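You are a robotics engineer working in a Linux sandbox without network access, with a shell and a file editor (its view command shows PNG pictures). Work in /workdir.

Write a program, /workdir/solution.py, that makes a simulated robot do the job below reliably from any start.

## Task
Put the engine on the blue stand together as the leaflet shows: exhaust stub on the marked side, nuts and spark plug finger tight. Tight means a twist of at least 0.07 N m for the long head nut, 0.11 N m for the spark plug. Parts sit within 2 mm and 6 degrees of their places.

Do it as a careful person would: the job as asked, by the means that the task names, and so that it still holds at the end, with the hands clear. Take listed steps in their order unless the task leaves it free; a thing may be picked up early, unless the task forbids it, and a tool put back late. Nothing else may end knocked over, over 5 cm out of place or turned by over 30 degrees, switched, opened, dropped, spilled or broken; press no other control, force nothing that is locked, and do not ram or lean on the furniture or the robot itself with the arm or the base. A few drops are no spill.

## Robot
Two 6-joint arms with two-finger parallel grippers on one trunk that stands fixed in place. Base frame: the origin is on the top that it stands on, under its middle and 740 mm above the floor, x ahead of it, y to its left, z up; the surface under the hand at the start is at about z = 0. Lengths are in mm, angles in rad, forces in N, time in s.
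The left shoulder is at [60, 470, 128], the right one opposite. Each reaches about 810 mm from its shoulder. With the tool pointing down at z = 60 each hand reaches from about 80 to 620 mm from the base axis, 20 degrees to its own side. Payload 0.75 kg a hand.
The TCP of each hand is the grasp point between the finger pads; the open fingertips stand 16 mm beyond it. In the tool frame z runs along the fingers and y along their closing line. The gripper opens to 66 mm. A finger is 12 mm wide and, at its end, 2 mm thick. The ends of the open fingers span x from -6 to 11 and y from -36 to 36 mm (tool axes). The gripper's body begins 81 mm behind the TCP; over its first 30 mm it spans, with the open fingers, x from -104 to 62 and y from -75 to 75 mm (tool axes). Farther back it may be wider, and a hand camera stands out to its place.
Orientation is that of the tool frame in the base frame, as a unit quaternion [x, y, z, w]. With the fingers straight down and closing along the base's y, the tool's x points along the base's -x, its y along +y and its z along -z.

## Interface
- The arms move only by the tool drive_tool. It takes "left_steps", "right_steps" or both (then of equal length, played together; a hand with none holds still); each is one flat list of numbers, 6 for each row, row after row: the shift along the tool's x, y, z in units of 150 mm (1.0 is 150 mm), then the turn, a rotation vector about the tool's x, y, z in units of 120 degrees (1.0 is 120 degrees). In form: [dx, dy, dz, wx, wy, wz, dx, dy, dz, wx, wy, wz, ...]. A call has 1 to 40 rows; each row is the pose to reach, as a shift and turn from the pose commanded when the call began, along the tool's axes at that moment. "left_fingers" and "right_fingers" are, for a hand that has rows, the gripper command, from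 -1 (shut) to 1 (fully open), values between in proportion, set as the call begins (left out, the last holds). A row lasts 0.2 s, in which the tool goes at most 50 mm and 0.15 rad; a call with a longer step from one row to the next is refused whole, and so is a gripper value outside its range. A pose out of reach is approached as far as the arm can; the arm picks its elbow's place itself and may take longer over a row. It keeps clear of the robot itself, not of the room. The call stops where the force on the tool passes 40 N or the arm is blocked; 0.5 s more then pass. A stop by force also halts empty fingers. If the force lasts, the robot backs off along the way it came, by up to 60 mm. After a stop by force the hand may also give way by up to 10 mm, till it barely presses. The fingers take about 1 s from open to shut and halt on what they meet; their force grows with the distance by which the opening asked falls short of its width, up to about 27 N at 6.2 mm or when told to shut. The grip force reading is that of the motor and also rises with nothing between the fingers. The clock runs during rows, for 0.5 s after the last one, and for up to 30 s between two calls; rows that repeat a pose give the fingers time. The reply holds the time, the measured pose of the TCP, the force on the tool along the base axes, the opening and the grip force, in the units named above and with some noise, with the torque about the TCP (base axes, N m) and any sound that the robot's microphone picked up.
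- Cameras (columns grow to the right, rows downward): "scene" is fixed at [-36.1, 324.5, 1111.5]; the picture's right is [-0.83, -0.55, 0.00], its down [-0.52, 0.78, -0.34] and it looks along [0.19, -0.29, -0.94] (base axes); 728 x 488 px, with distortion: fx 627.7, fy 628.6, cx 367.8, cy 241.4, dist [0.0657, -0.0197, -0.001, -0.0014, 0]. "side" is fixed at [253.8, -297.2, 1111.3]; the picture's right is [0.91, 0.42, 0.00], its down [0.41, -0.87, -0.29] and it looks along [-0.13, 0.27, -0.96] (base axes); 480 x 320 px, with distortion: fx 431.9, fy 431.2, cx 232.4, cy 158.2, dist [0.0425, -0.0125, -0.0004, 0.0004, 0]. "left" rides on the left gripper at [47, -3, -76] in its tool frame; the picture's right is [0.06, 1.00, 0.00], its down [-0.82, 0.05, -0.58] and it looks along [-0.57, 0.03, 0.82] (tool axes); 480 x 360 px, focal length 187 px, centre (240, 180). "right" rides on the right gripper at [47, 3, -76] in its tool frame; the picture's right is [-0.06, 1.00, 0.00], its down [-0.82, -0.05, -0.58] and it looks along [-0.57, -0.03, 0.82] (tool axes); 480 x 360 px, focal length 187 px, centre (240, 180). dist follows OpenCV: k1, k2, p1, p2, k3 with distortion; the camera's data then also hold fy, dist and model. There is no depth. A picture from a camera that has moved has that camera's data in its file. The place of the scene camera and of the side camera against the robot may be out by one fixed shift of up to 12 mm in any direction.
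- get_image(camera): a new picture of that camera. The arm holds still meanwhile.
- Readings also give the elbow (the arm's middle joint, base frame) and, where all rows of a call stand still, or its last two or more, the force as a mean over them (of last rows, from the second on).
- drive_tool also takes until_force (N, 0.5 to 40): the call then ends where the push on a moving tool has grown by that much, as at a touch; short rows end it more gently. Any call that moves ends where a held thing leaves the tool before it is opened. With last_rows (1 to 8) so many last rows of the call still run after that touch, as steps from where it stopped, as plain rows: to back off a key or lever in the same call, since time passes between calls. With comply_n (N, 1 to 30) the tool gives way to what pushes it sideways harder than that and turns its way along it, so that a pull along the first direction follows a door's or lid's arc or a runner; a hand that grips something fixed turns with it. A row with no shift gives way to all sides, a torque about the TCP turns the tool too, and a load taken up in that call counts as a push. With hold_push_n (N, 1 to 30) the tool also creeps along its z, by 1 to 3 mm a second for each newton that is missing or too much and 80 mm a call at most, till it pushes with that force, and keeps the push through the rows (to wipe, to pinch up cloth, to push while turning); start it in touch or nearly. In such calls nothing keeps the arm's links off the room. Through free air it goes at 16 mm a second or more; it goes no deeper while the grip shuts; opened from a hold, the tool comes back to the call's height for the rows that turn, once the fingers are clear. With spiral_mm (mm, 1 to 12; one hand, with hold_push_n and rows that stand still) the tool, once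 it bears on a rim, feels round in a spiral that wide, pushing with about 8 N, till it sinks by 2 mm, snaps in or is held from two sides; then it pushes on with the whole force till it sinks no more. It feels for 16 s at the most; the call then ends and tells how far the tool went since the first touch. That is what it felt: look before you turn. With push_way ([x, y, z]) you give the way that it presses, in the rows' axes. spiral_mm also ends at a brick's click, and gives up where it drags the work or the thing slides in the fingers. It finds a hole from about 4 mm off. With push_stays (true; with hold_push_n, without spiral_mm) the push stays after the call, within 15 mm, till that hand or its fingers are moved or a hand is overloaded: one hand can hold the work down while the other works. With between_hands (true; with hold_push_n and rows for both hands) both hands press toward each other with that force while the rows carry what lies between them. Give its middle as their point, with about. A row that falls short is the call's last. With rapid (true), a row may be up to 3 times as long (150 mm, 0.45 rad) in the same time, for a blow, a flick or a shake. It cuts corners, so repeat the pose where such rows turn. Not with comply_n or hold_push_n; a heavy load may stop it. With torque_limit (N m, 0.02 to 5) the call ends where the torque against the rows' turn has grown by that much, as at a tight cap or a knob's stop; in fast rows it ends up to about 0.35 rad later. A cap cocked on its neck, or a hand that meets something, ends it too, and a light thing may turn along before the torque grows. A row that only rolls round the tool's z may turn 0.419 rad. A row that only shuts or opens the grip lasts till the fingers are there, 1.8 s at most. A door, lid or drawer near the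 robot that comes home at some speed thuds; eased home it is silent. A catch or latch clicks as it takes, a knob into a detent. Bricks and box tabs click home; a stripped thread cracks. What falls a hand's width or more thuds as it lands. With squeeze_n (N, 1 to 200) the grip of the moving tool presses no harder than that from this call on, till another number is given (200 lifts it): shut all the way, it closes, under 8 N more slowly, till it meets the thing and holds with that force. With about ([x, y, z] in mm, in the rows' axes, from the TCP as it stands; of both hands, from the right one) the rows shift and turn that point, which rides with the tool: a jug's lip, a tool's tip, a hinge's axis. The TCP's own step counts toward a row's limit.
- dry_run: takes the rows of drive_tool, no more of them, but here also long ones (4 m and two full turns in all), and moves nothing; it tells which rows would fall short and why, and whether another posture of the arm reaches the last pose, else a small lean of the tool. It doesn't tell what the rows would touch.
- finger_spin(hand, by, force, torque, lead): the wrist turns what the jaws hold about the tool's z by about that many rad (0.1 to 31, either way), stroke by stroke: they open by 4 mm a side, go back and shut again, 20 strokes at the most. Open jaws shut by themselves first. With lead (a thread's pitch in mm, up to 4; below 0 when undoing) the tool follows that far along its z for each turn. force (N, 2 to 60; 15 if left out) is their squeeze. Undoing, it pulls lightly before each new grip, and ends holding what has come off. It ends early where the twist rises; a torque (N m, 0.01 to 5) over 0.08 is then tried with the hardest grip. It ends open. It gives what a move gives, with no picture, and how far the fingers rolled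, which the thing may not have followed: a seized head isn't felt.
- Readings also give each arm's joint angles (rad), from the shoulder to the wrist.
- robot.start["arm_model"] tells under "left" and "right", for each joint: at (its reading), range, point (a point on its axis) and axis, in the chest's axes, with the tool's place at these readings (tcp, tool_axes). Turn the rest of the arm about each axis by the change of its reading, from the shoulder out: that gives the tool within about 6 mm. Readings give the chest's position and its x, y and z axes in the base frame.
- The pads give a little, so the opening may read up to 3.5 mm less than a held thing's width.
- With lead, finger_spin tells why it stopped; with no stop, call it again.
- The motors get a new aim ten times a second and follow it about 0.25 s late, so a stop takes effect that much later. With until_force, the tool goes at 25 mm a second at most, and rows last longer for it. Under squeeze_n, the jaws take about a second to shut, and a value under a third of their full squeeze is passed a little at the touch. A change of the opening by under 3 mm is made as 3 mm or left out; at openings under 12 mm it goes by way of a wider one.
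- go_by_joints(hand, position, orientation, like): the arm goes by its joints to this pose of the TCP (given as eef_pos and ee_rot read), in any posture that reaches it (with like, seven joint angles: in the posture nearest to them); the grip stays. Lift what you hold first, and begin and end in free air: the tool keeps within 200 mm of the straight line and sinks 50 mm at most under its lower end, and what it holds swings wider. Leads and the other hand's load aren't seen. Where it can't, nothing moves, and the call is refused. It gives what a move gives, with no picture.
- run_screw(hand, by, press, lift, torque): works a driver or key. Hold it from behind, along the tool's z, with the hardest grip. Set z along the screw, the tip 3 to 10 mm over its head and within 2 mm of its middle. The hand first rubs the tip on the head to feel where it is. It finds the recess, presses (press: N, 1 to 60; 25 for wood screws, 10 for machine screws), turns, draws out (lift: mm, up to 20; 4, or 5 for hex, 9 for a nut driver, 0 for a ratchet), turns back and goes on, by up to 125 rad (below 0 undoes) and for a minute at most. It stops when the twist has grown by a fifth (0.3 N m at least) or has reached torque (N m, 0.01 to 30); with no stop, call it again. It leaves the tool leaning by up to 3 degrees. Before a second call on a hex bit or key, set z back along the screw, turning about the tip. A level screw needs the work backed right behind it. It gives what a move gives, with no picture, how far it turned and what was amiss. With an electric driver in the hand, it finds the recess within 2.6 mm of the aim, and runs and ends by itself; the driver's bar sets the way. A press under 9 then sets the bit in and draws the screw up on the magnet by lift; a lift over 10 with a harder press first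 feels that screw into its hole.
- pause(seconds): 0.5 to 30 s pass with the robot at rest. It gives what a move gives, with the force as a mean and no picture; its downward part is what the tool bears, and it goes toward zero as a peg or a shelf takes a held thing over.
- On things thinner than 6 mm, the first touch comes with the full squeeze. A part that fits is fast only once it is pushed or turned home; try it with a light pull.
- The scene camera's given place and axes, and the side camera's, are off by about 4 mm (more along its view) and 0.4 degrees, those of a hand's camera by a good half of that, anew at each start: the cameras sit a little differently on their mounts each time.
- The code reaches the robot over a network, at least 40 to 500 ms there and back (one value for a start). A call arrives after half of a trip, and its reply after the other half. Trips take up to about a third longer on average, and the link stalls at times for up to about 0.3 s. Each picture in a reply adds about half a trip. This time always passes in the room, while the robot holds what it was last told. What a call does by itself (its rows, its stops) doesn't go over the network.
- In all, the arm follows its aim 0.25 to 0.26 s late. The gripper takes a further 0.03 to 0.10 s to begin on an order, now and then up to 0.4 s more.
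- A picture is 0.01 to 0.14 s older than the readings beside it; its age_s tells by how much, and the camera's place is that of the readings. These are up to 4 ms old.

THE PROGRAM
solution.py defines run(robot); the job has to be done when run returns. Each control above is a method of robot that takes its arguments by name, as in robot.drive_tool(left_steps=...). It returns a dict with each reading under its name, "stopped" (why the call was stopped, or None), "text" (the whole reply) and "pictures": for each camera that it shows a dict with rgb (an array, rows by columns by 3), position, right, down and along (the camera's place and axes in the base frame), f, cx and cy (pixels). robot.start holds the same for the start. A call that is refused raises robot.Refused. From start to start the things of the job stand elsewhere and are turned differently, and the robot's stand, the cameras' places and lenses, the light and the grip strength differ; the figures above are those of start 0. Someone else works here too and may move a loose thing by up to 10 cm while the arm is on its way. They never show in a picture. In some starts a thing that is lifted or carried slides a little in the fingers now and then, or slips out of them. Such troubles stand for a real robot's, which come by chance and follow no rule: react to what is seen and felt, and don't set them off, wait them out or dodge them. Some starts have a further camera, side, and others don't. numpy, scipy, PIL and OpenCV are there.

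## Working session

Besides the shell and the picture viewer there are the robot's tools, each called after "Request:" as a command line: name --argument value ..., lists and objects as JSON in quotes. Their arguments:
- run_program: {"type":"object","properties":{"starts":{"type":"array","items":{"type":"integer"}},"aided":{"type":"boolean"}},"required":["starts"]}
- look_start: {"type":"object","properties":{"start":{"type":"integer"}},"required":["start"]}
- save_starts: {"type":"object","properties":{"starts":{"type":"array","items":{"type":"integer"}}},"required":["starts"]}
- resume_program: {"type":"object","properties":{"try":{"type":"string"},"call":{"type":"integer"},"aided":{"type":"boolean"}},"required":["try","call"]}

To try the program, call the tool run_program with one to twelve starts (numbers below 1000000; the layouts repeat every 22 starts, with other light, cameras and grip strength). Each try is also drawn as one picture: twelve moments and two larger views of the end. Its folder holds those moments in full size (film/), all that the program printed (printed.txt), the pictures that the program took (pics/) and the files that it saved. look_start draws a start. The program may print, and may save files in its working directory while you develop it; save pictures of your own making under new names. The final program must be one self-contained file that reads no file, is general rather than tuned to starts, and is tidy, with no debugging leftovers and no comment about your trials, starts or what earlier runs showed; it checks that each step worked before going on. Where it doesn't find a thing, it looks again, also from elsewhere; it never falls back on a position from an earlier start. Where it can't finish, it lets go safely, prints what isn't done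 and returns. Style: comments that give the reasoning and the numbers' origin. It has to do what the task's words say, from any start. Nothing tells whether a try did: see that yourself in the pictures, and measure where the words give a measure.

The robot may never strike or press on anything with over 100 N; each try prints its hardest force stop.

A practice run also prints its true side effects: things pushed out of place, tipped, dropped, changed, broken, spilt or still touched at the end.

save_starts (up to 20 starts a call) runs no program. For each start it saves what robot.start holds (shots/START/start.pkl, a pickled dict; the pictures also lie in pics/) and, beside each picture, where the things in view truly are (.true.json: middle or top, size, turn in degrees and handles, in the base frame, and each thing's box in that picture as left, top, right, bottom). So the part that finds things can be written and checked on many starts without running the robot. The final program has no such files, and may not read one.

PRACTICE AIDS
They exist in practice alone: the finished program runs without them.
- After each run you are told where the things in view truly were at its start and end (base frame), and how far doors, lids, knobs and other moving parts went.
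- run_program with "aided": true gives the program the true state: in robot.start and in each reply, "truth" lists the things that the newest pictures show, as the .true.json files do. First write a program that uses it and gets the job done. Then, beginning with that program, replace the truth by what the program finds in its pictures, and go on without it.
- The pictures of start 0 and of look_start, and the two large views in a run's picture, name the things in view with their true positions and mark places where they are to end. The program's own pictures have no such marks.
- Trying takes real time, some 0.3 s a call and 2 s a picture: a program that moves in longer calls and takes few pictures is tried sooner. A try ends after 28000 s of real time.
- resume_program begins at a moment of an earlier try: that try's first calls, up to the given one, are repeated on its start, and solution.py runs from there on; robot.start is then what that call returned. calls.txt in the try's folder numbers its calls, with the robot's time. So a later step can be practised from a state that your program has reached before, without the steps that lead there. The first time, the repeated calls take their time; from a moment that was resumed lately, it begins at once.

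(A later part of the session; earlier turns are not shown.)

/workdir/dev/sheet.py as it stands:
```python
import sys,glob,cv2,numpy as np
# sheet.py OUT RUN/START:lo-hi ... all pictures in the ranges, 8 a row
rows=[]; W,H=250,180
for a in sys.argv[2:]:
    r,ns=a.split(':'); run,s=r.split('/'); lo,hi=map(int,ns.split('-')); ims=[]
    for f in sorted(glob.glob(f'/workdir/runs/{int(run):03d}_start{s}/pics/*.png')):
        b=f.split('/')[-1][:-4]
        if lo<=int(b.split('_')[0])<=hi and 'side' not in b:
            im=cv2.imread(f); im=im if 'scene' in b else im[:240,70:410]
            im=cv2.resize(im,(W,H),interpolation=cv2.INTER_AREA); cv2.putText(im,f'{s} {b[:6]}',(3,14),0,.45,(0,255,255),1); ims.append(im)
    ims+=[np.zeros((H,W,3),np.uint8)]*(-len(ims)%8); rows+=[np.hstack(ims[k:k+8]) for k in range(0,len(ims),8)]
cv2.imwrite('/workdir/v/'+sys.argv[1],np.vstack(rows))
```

View /workdir/v/a.png

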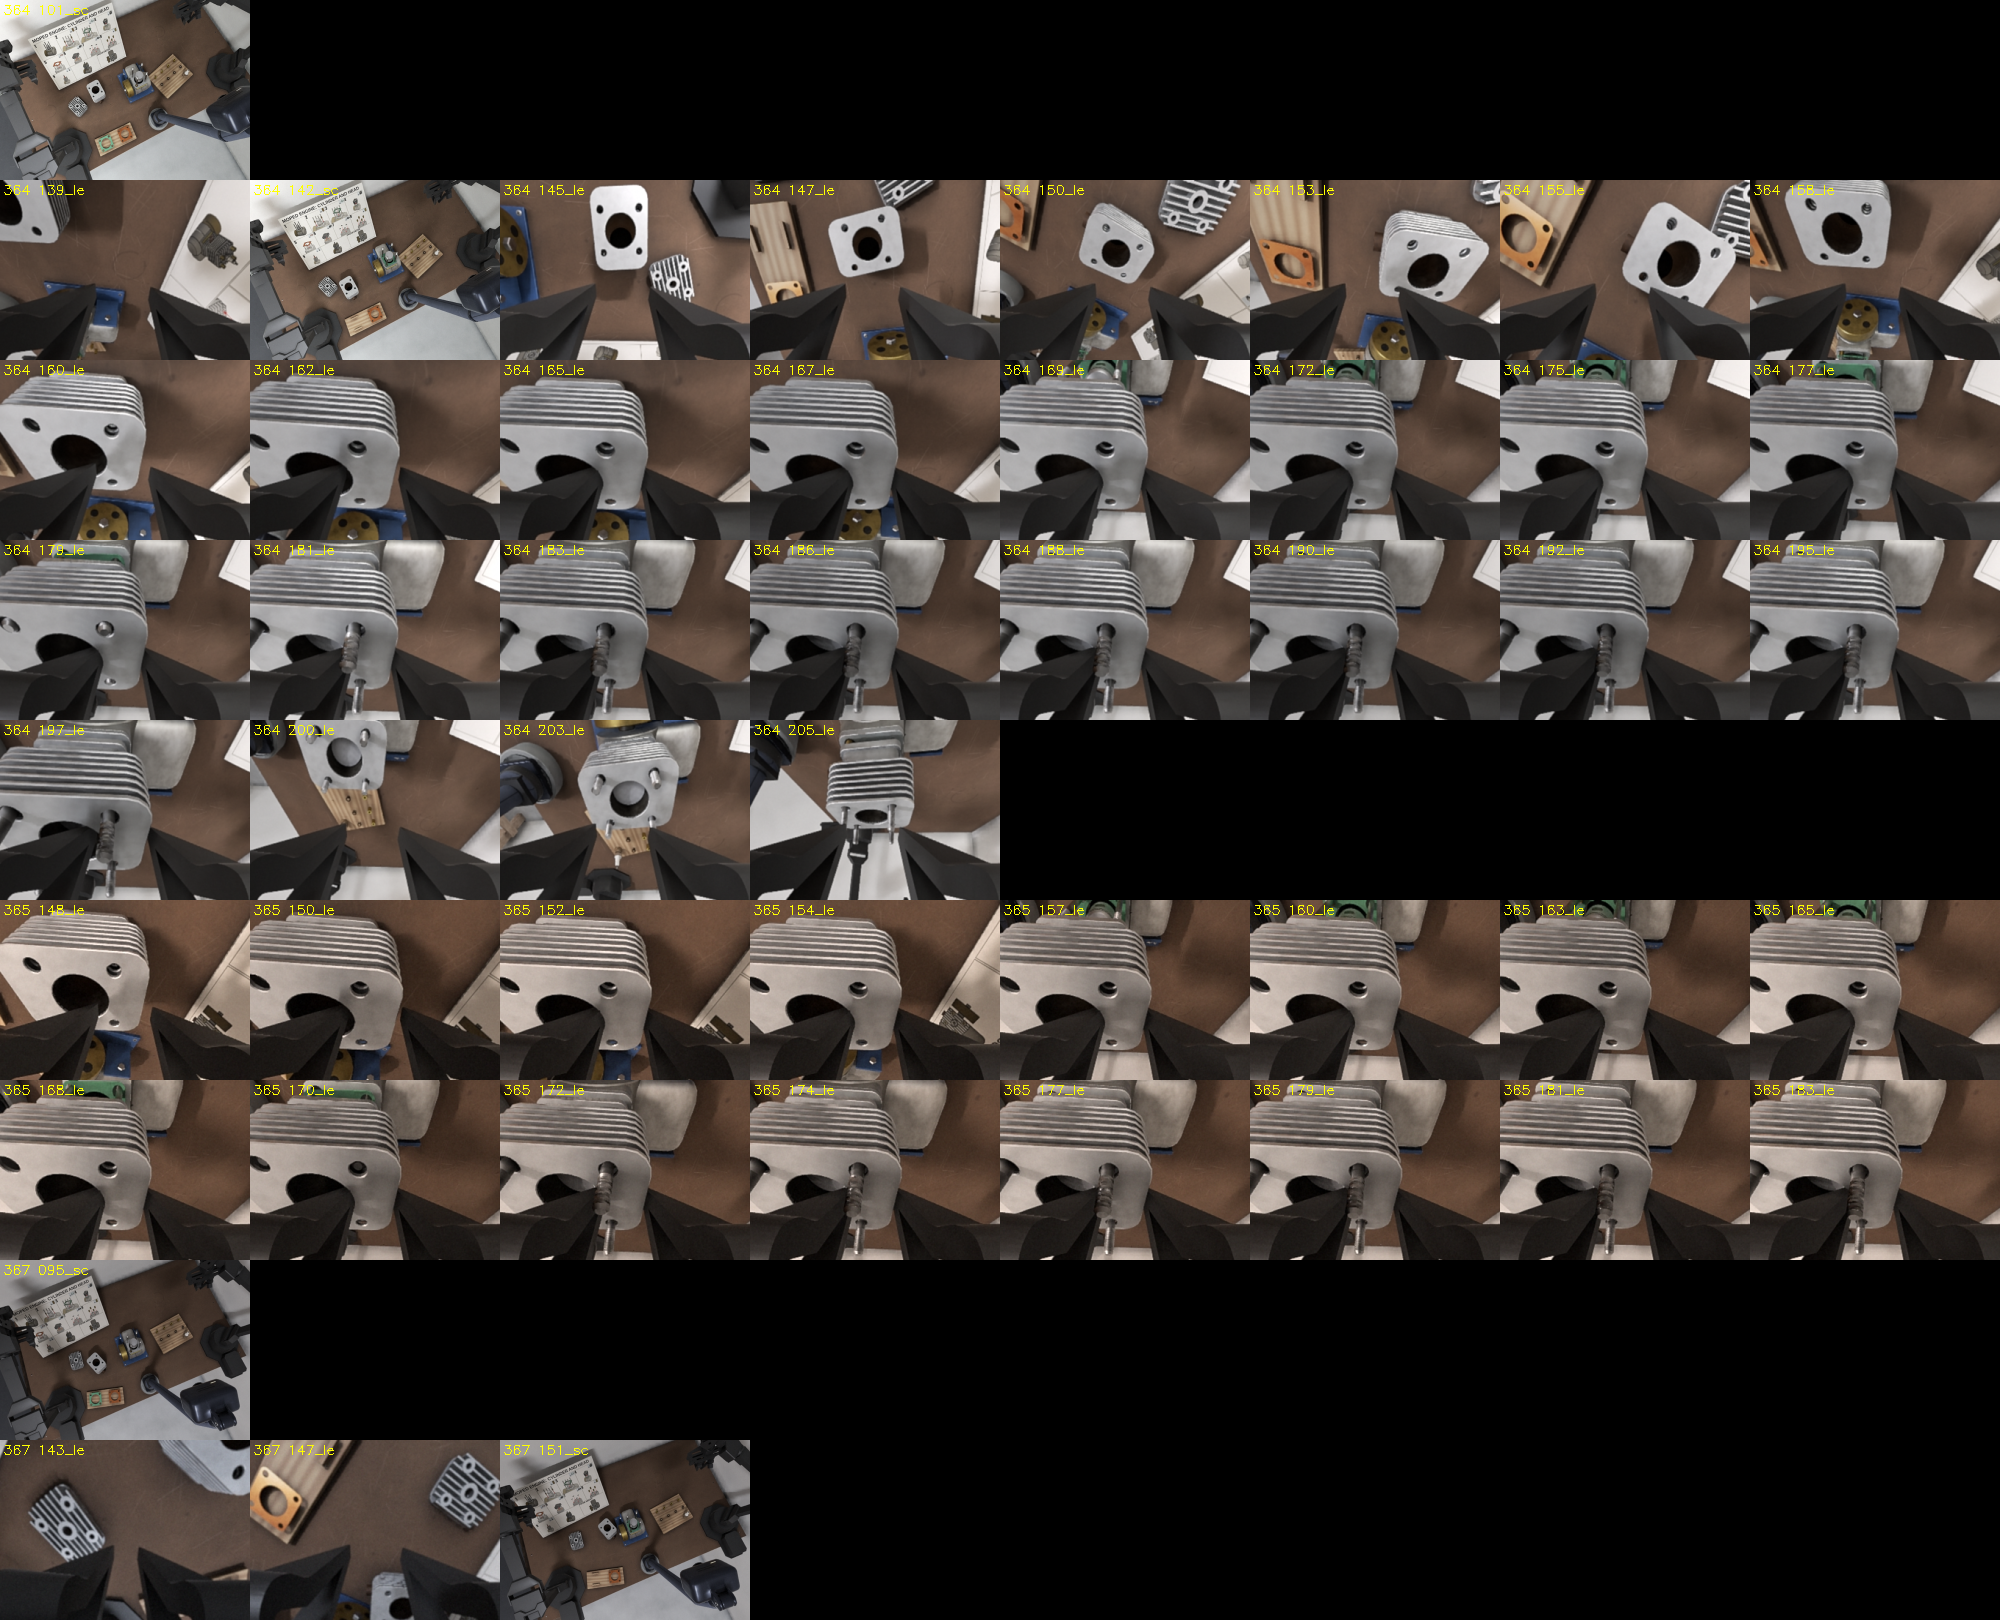

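View /workdir/v/b.png

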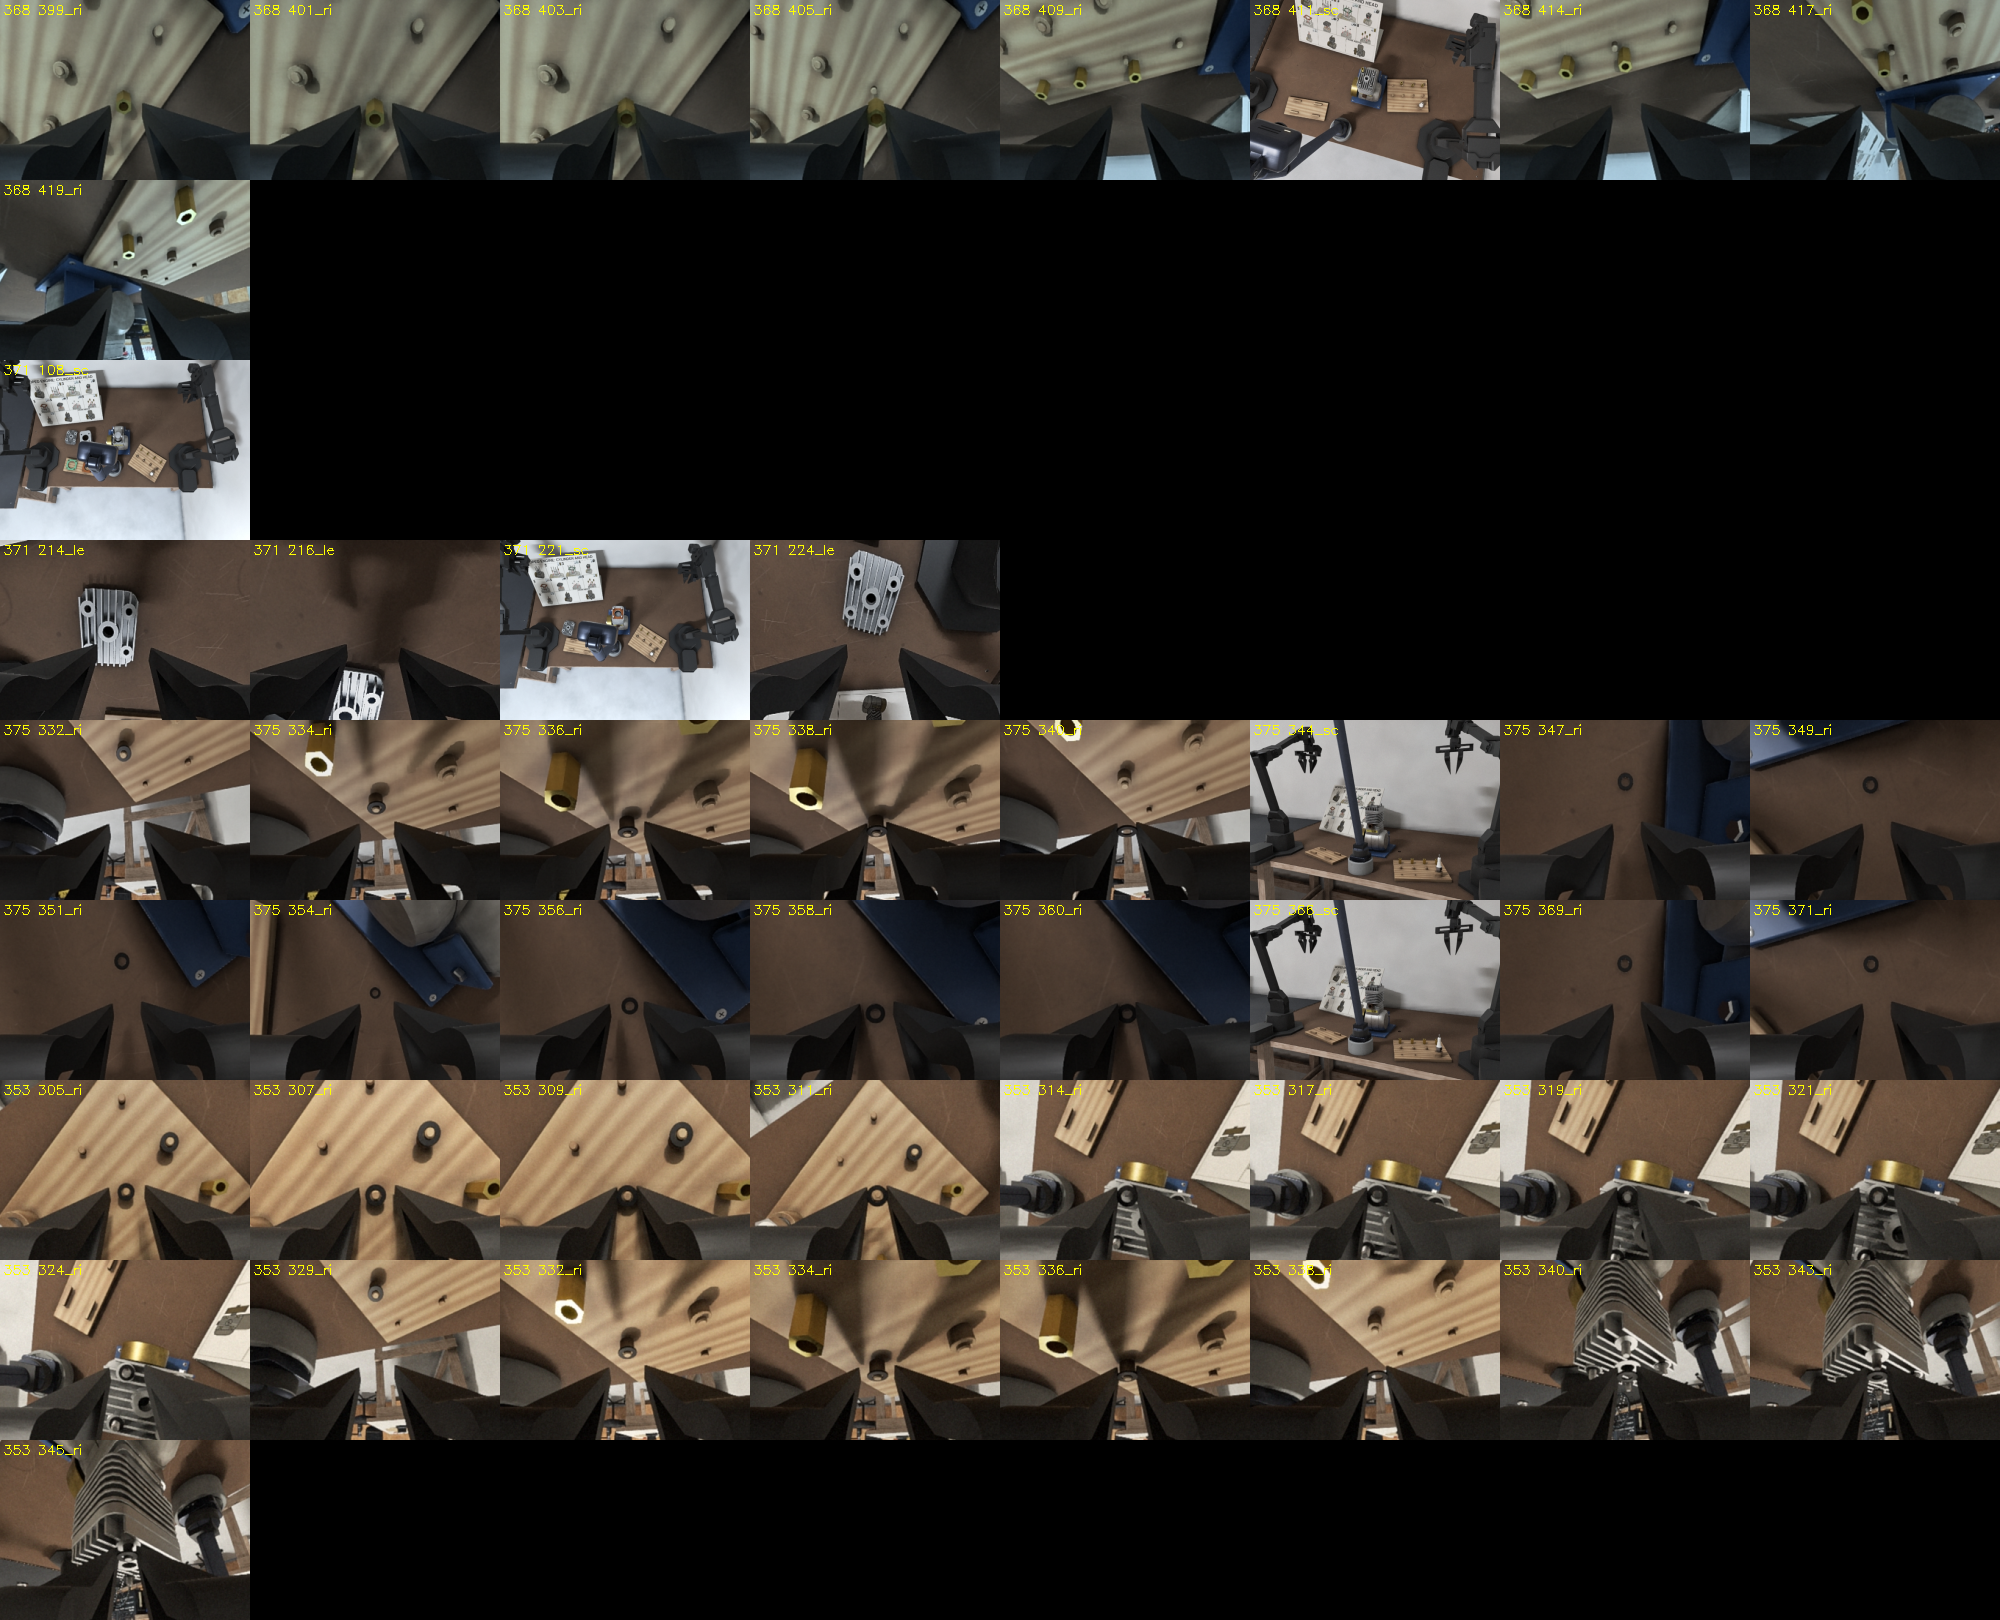

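```bash
cd /workdir; python3 dev/sheet.py a.png 40/353:340-363; cmp solution.py runs/041_start375/solution.py && cmp solution.py runs/040_start352/solution.py && echo "same file as in both batches"; python3 dev/lint.py; grep -n -i "trace\|truth\|open(\|trial\|debug\|start [0-9]\|run [0-9]" solution.py
```

```text
same file as in both batches
attrs never read []
longest line 154
1053:            # Start 4 mm up, since a point may be believed a little too deep.
```

View /workdir/v/a.png

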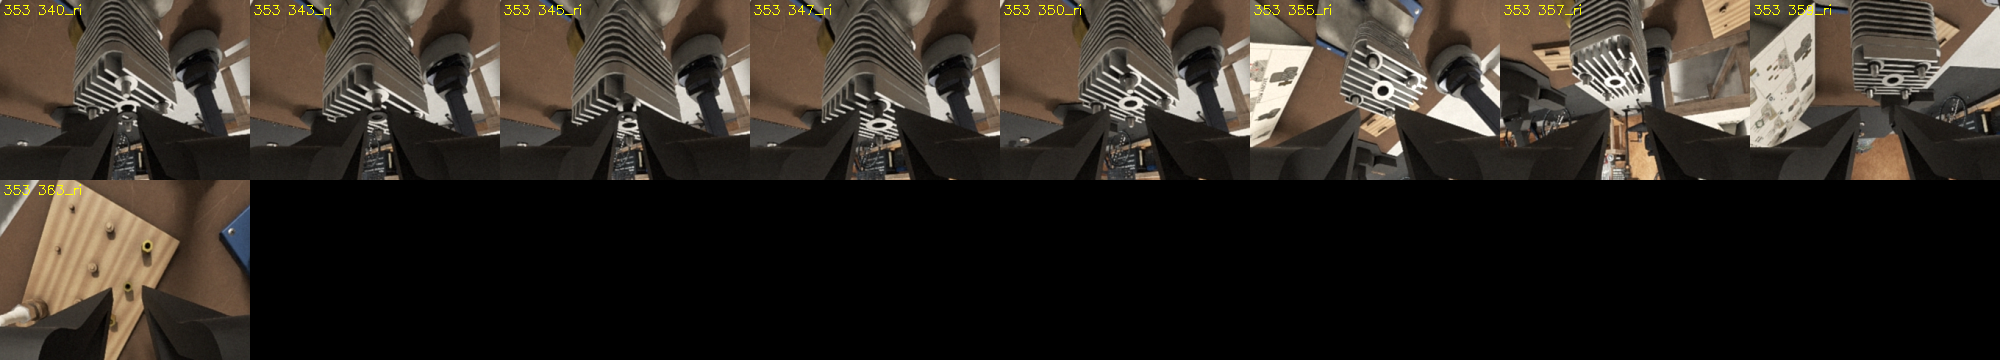

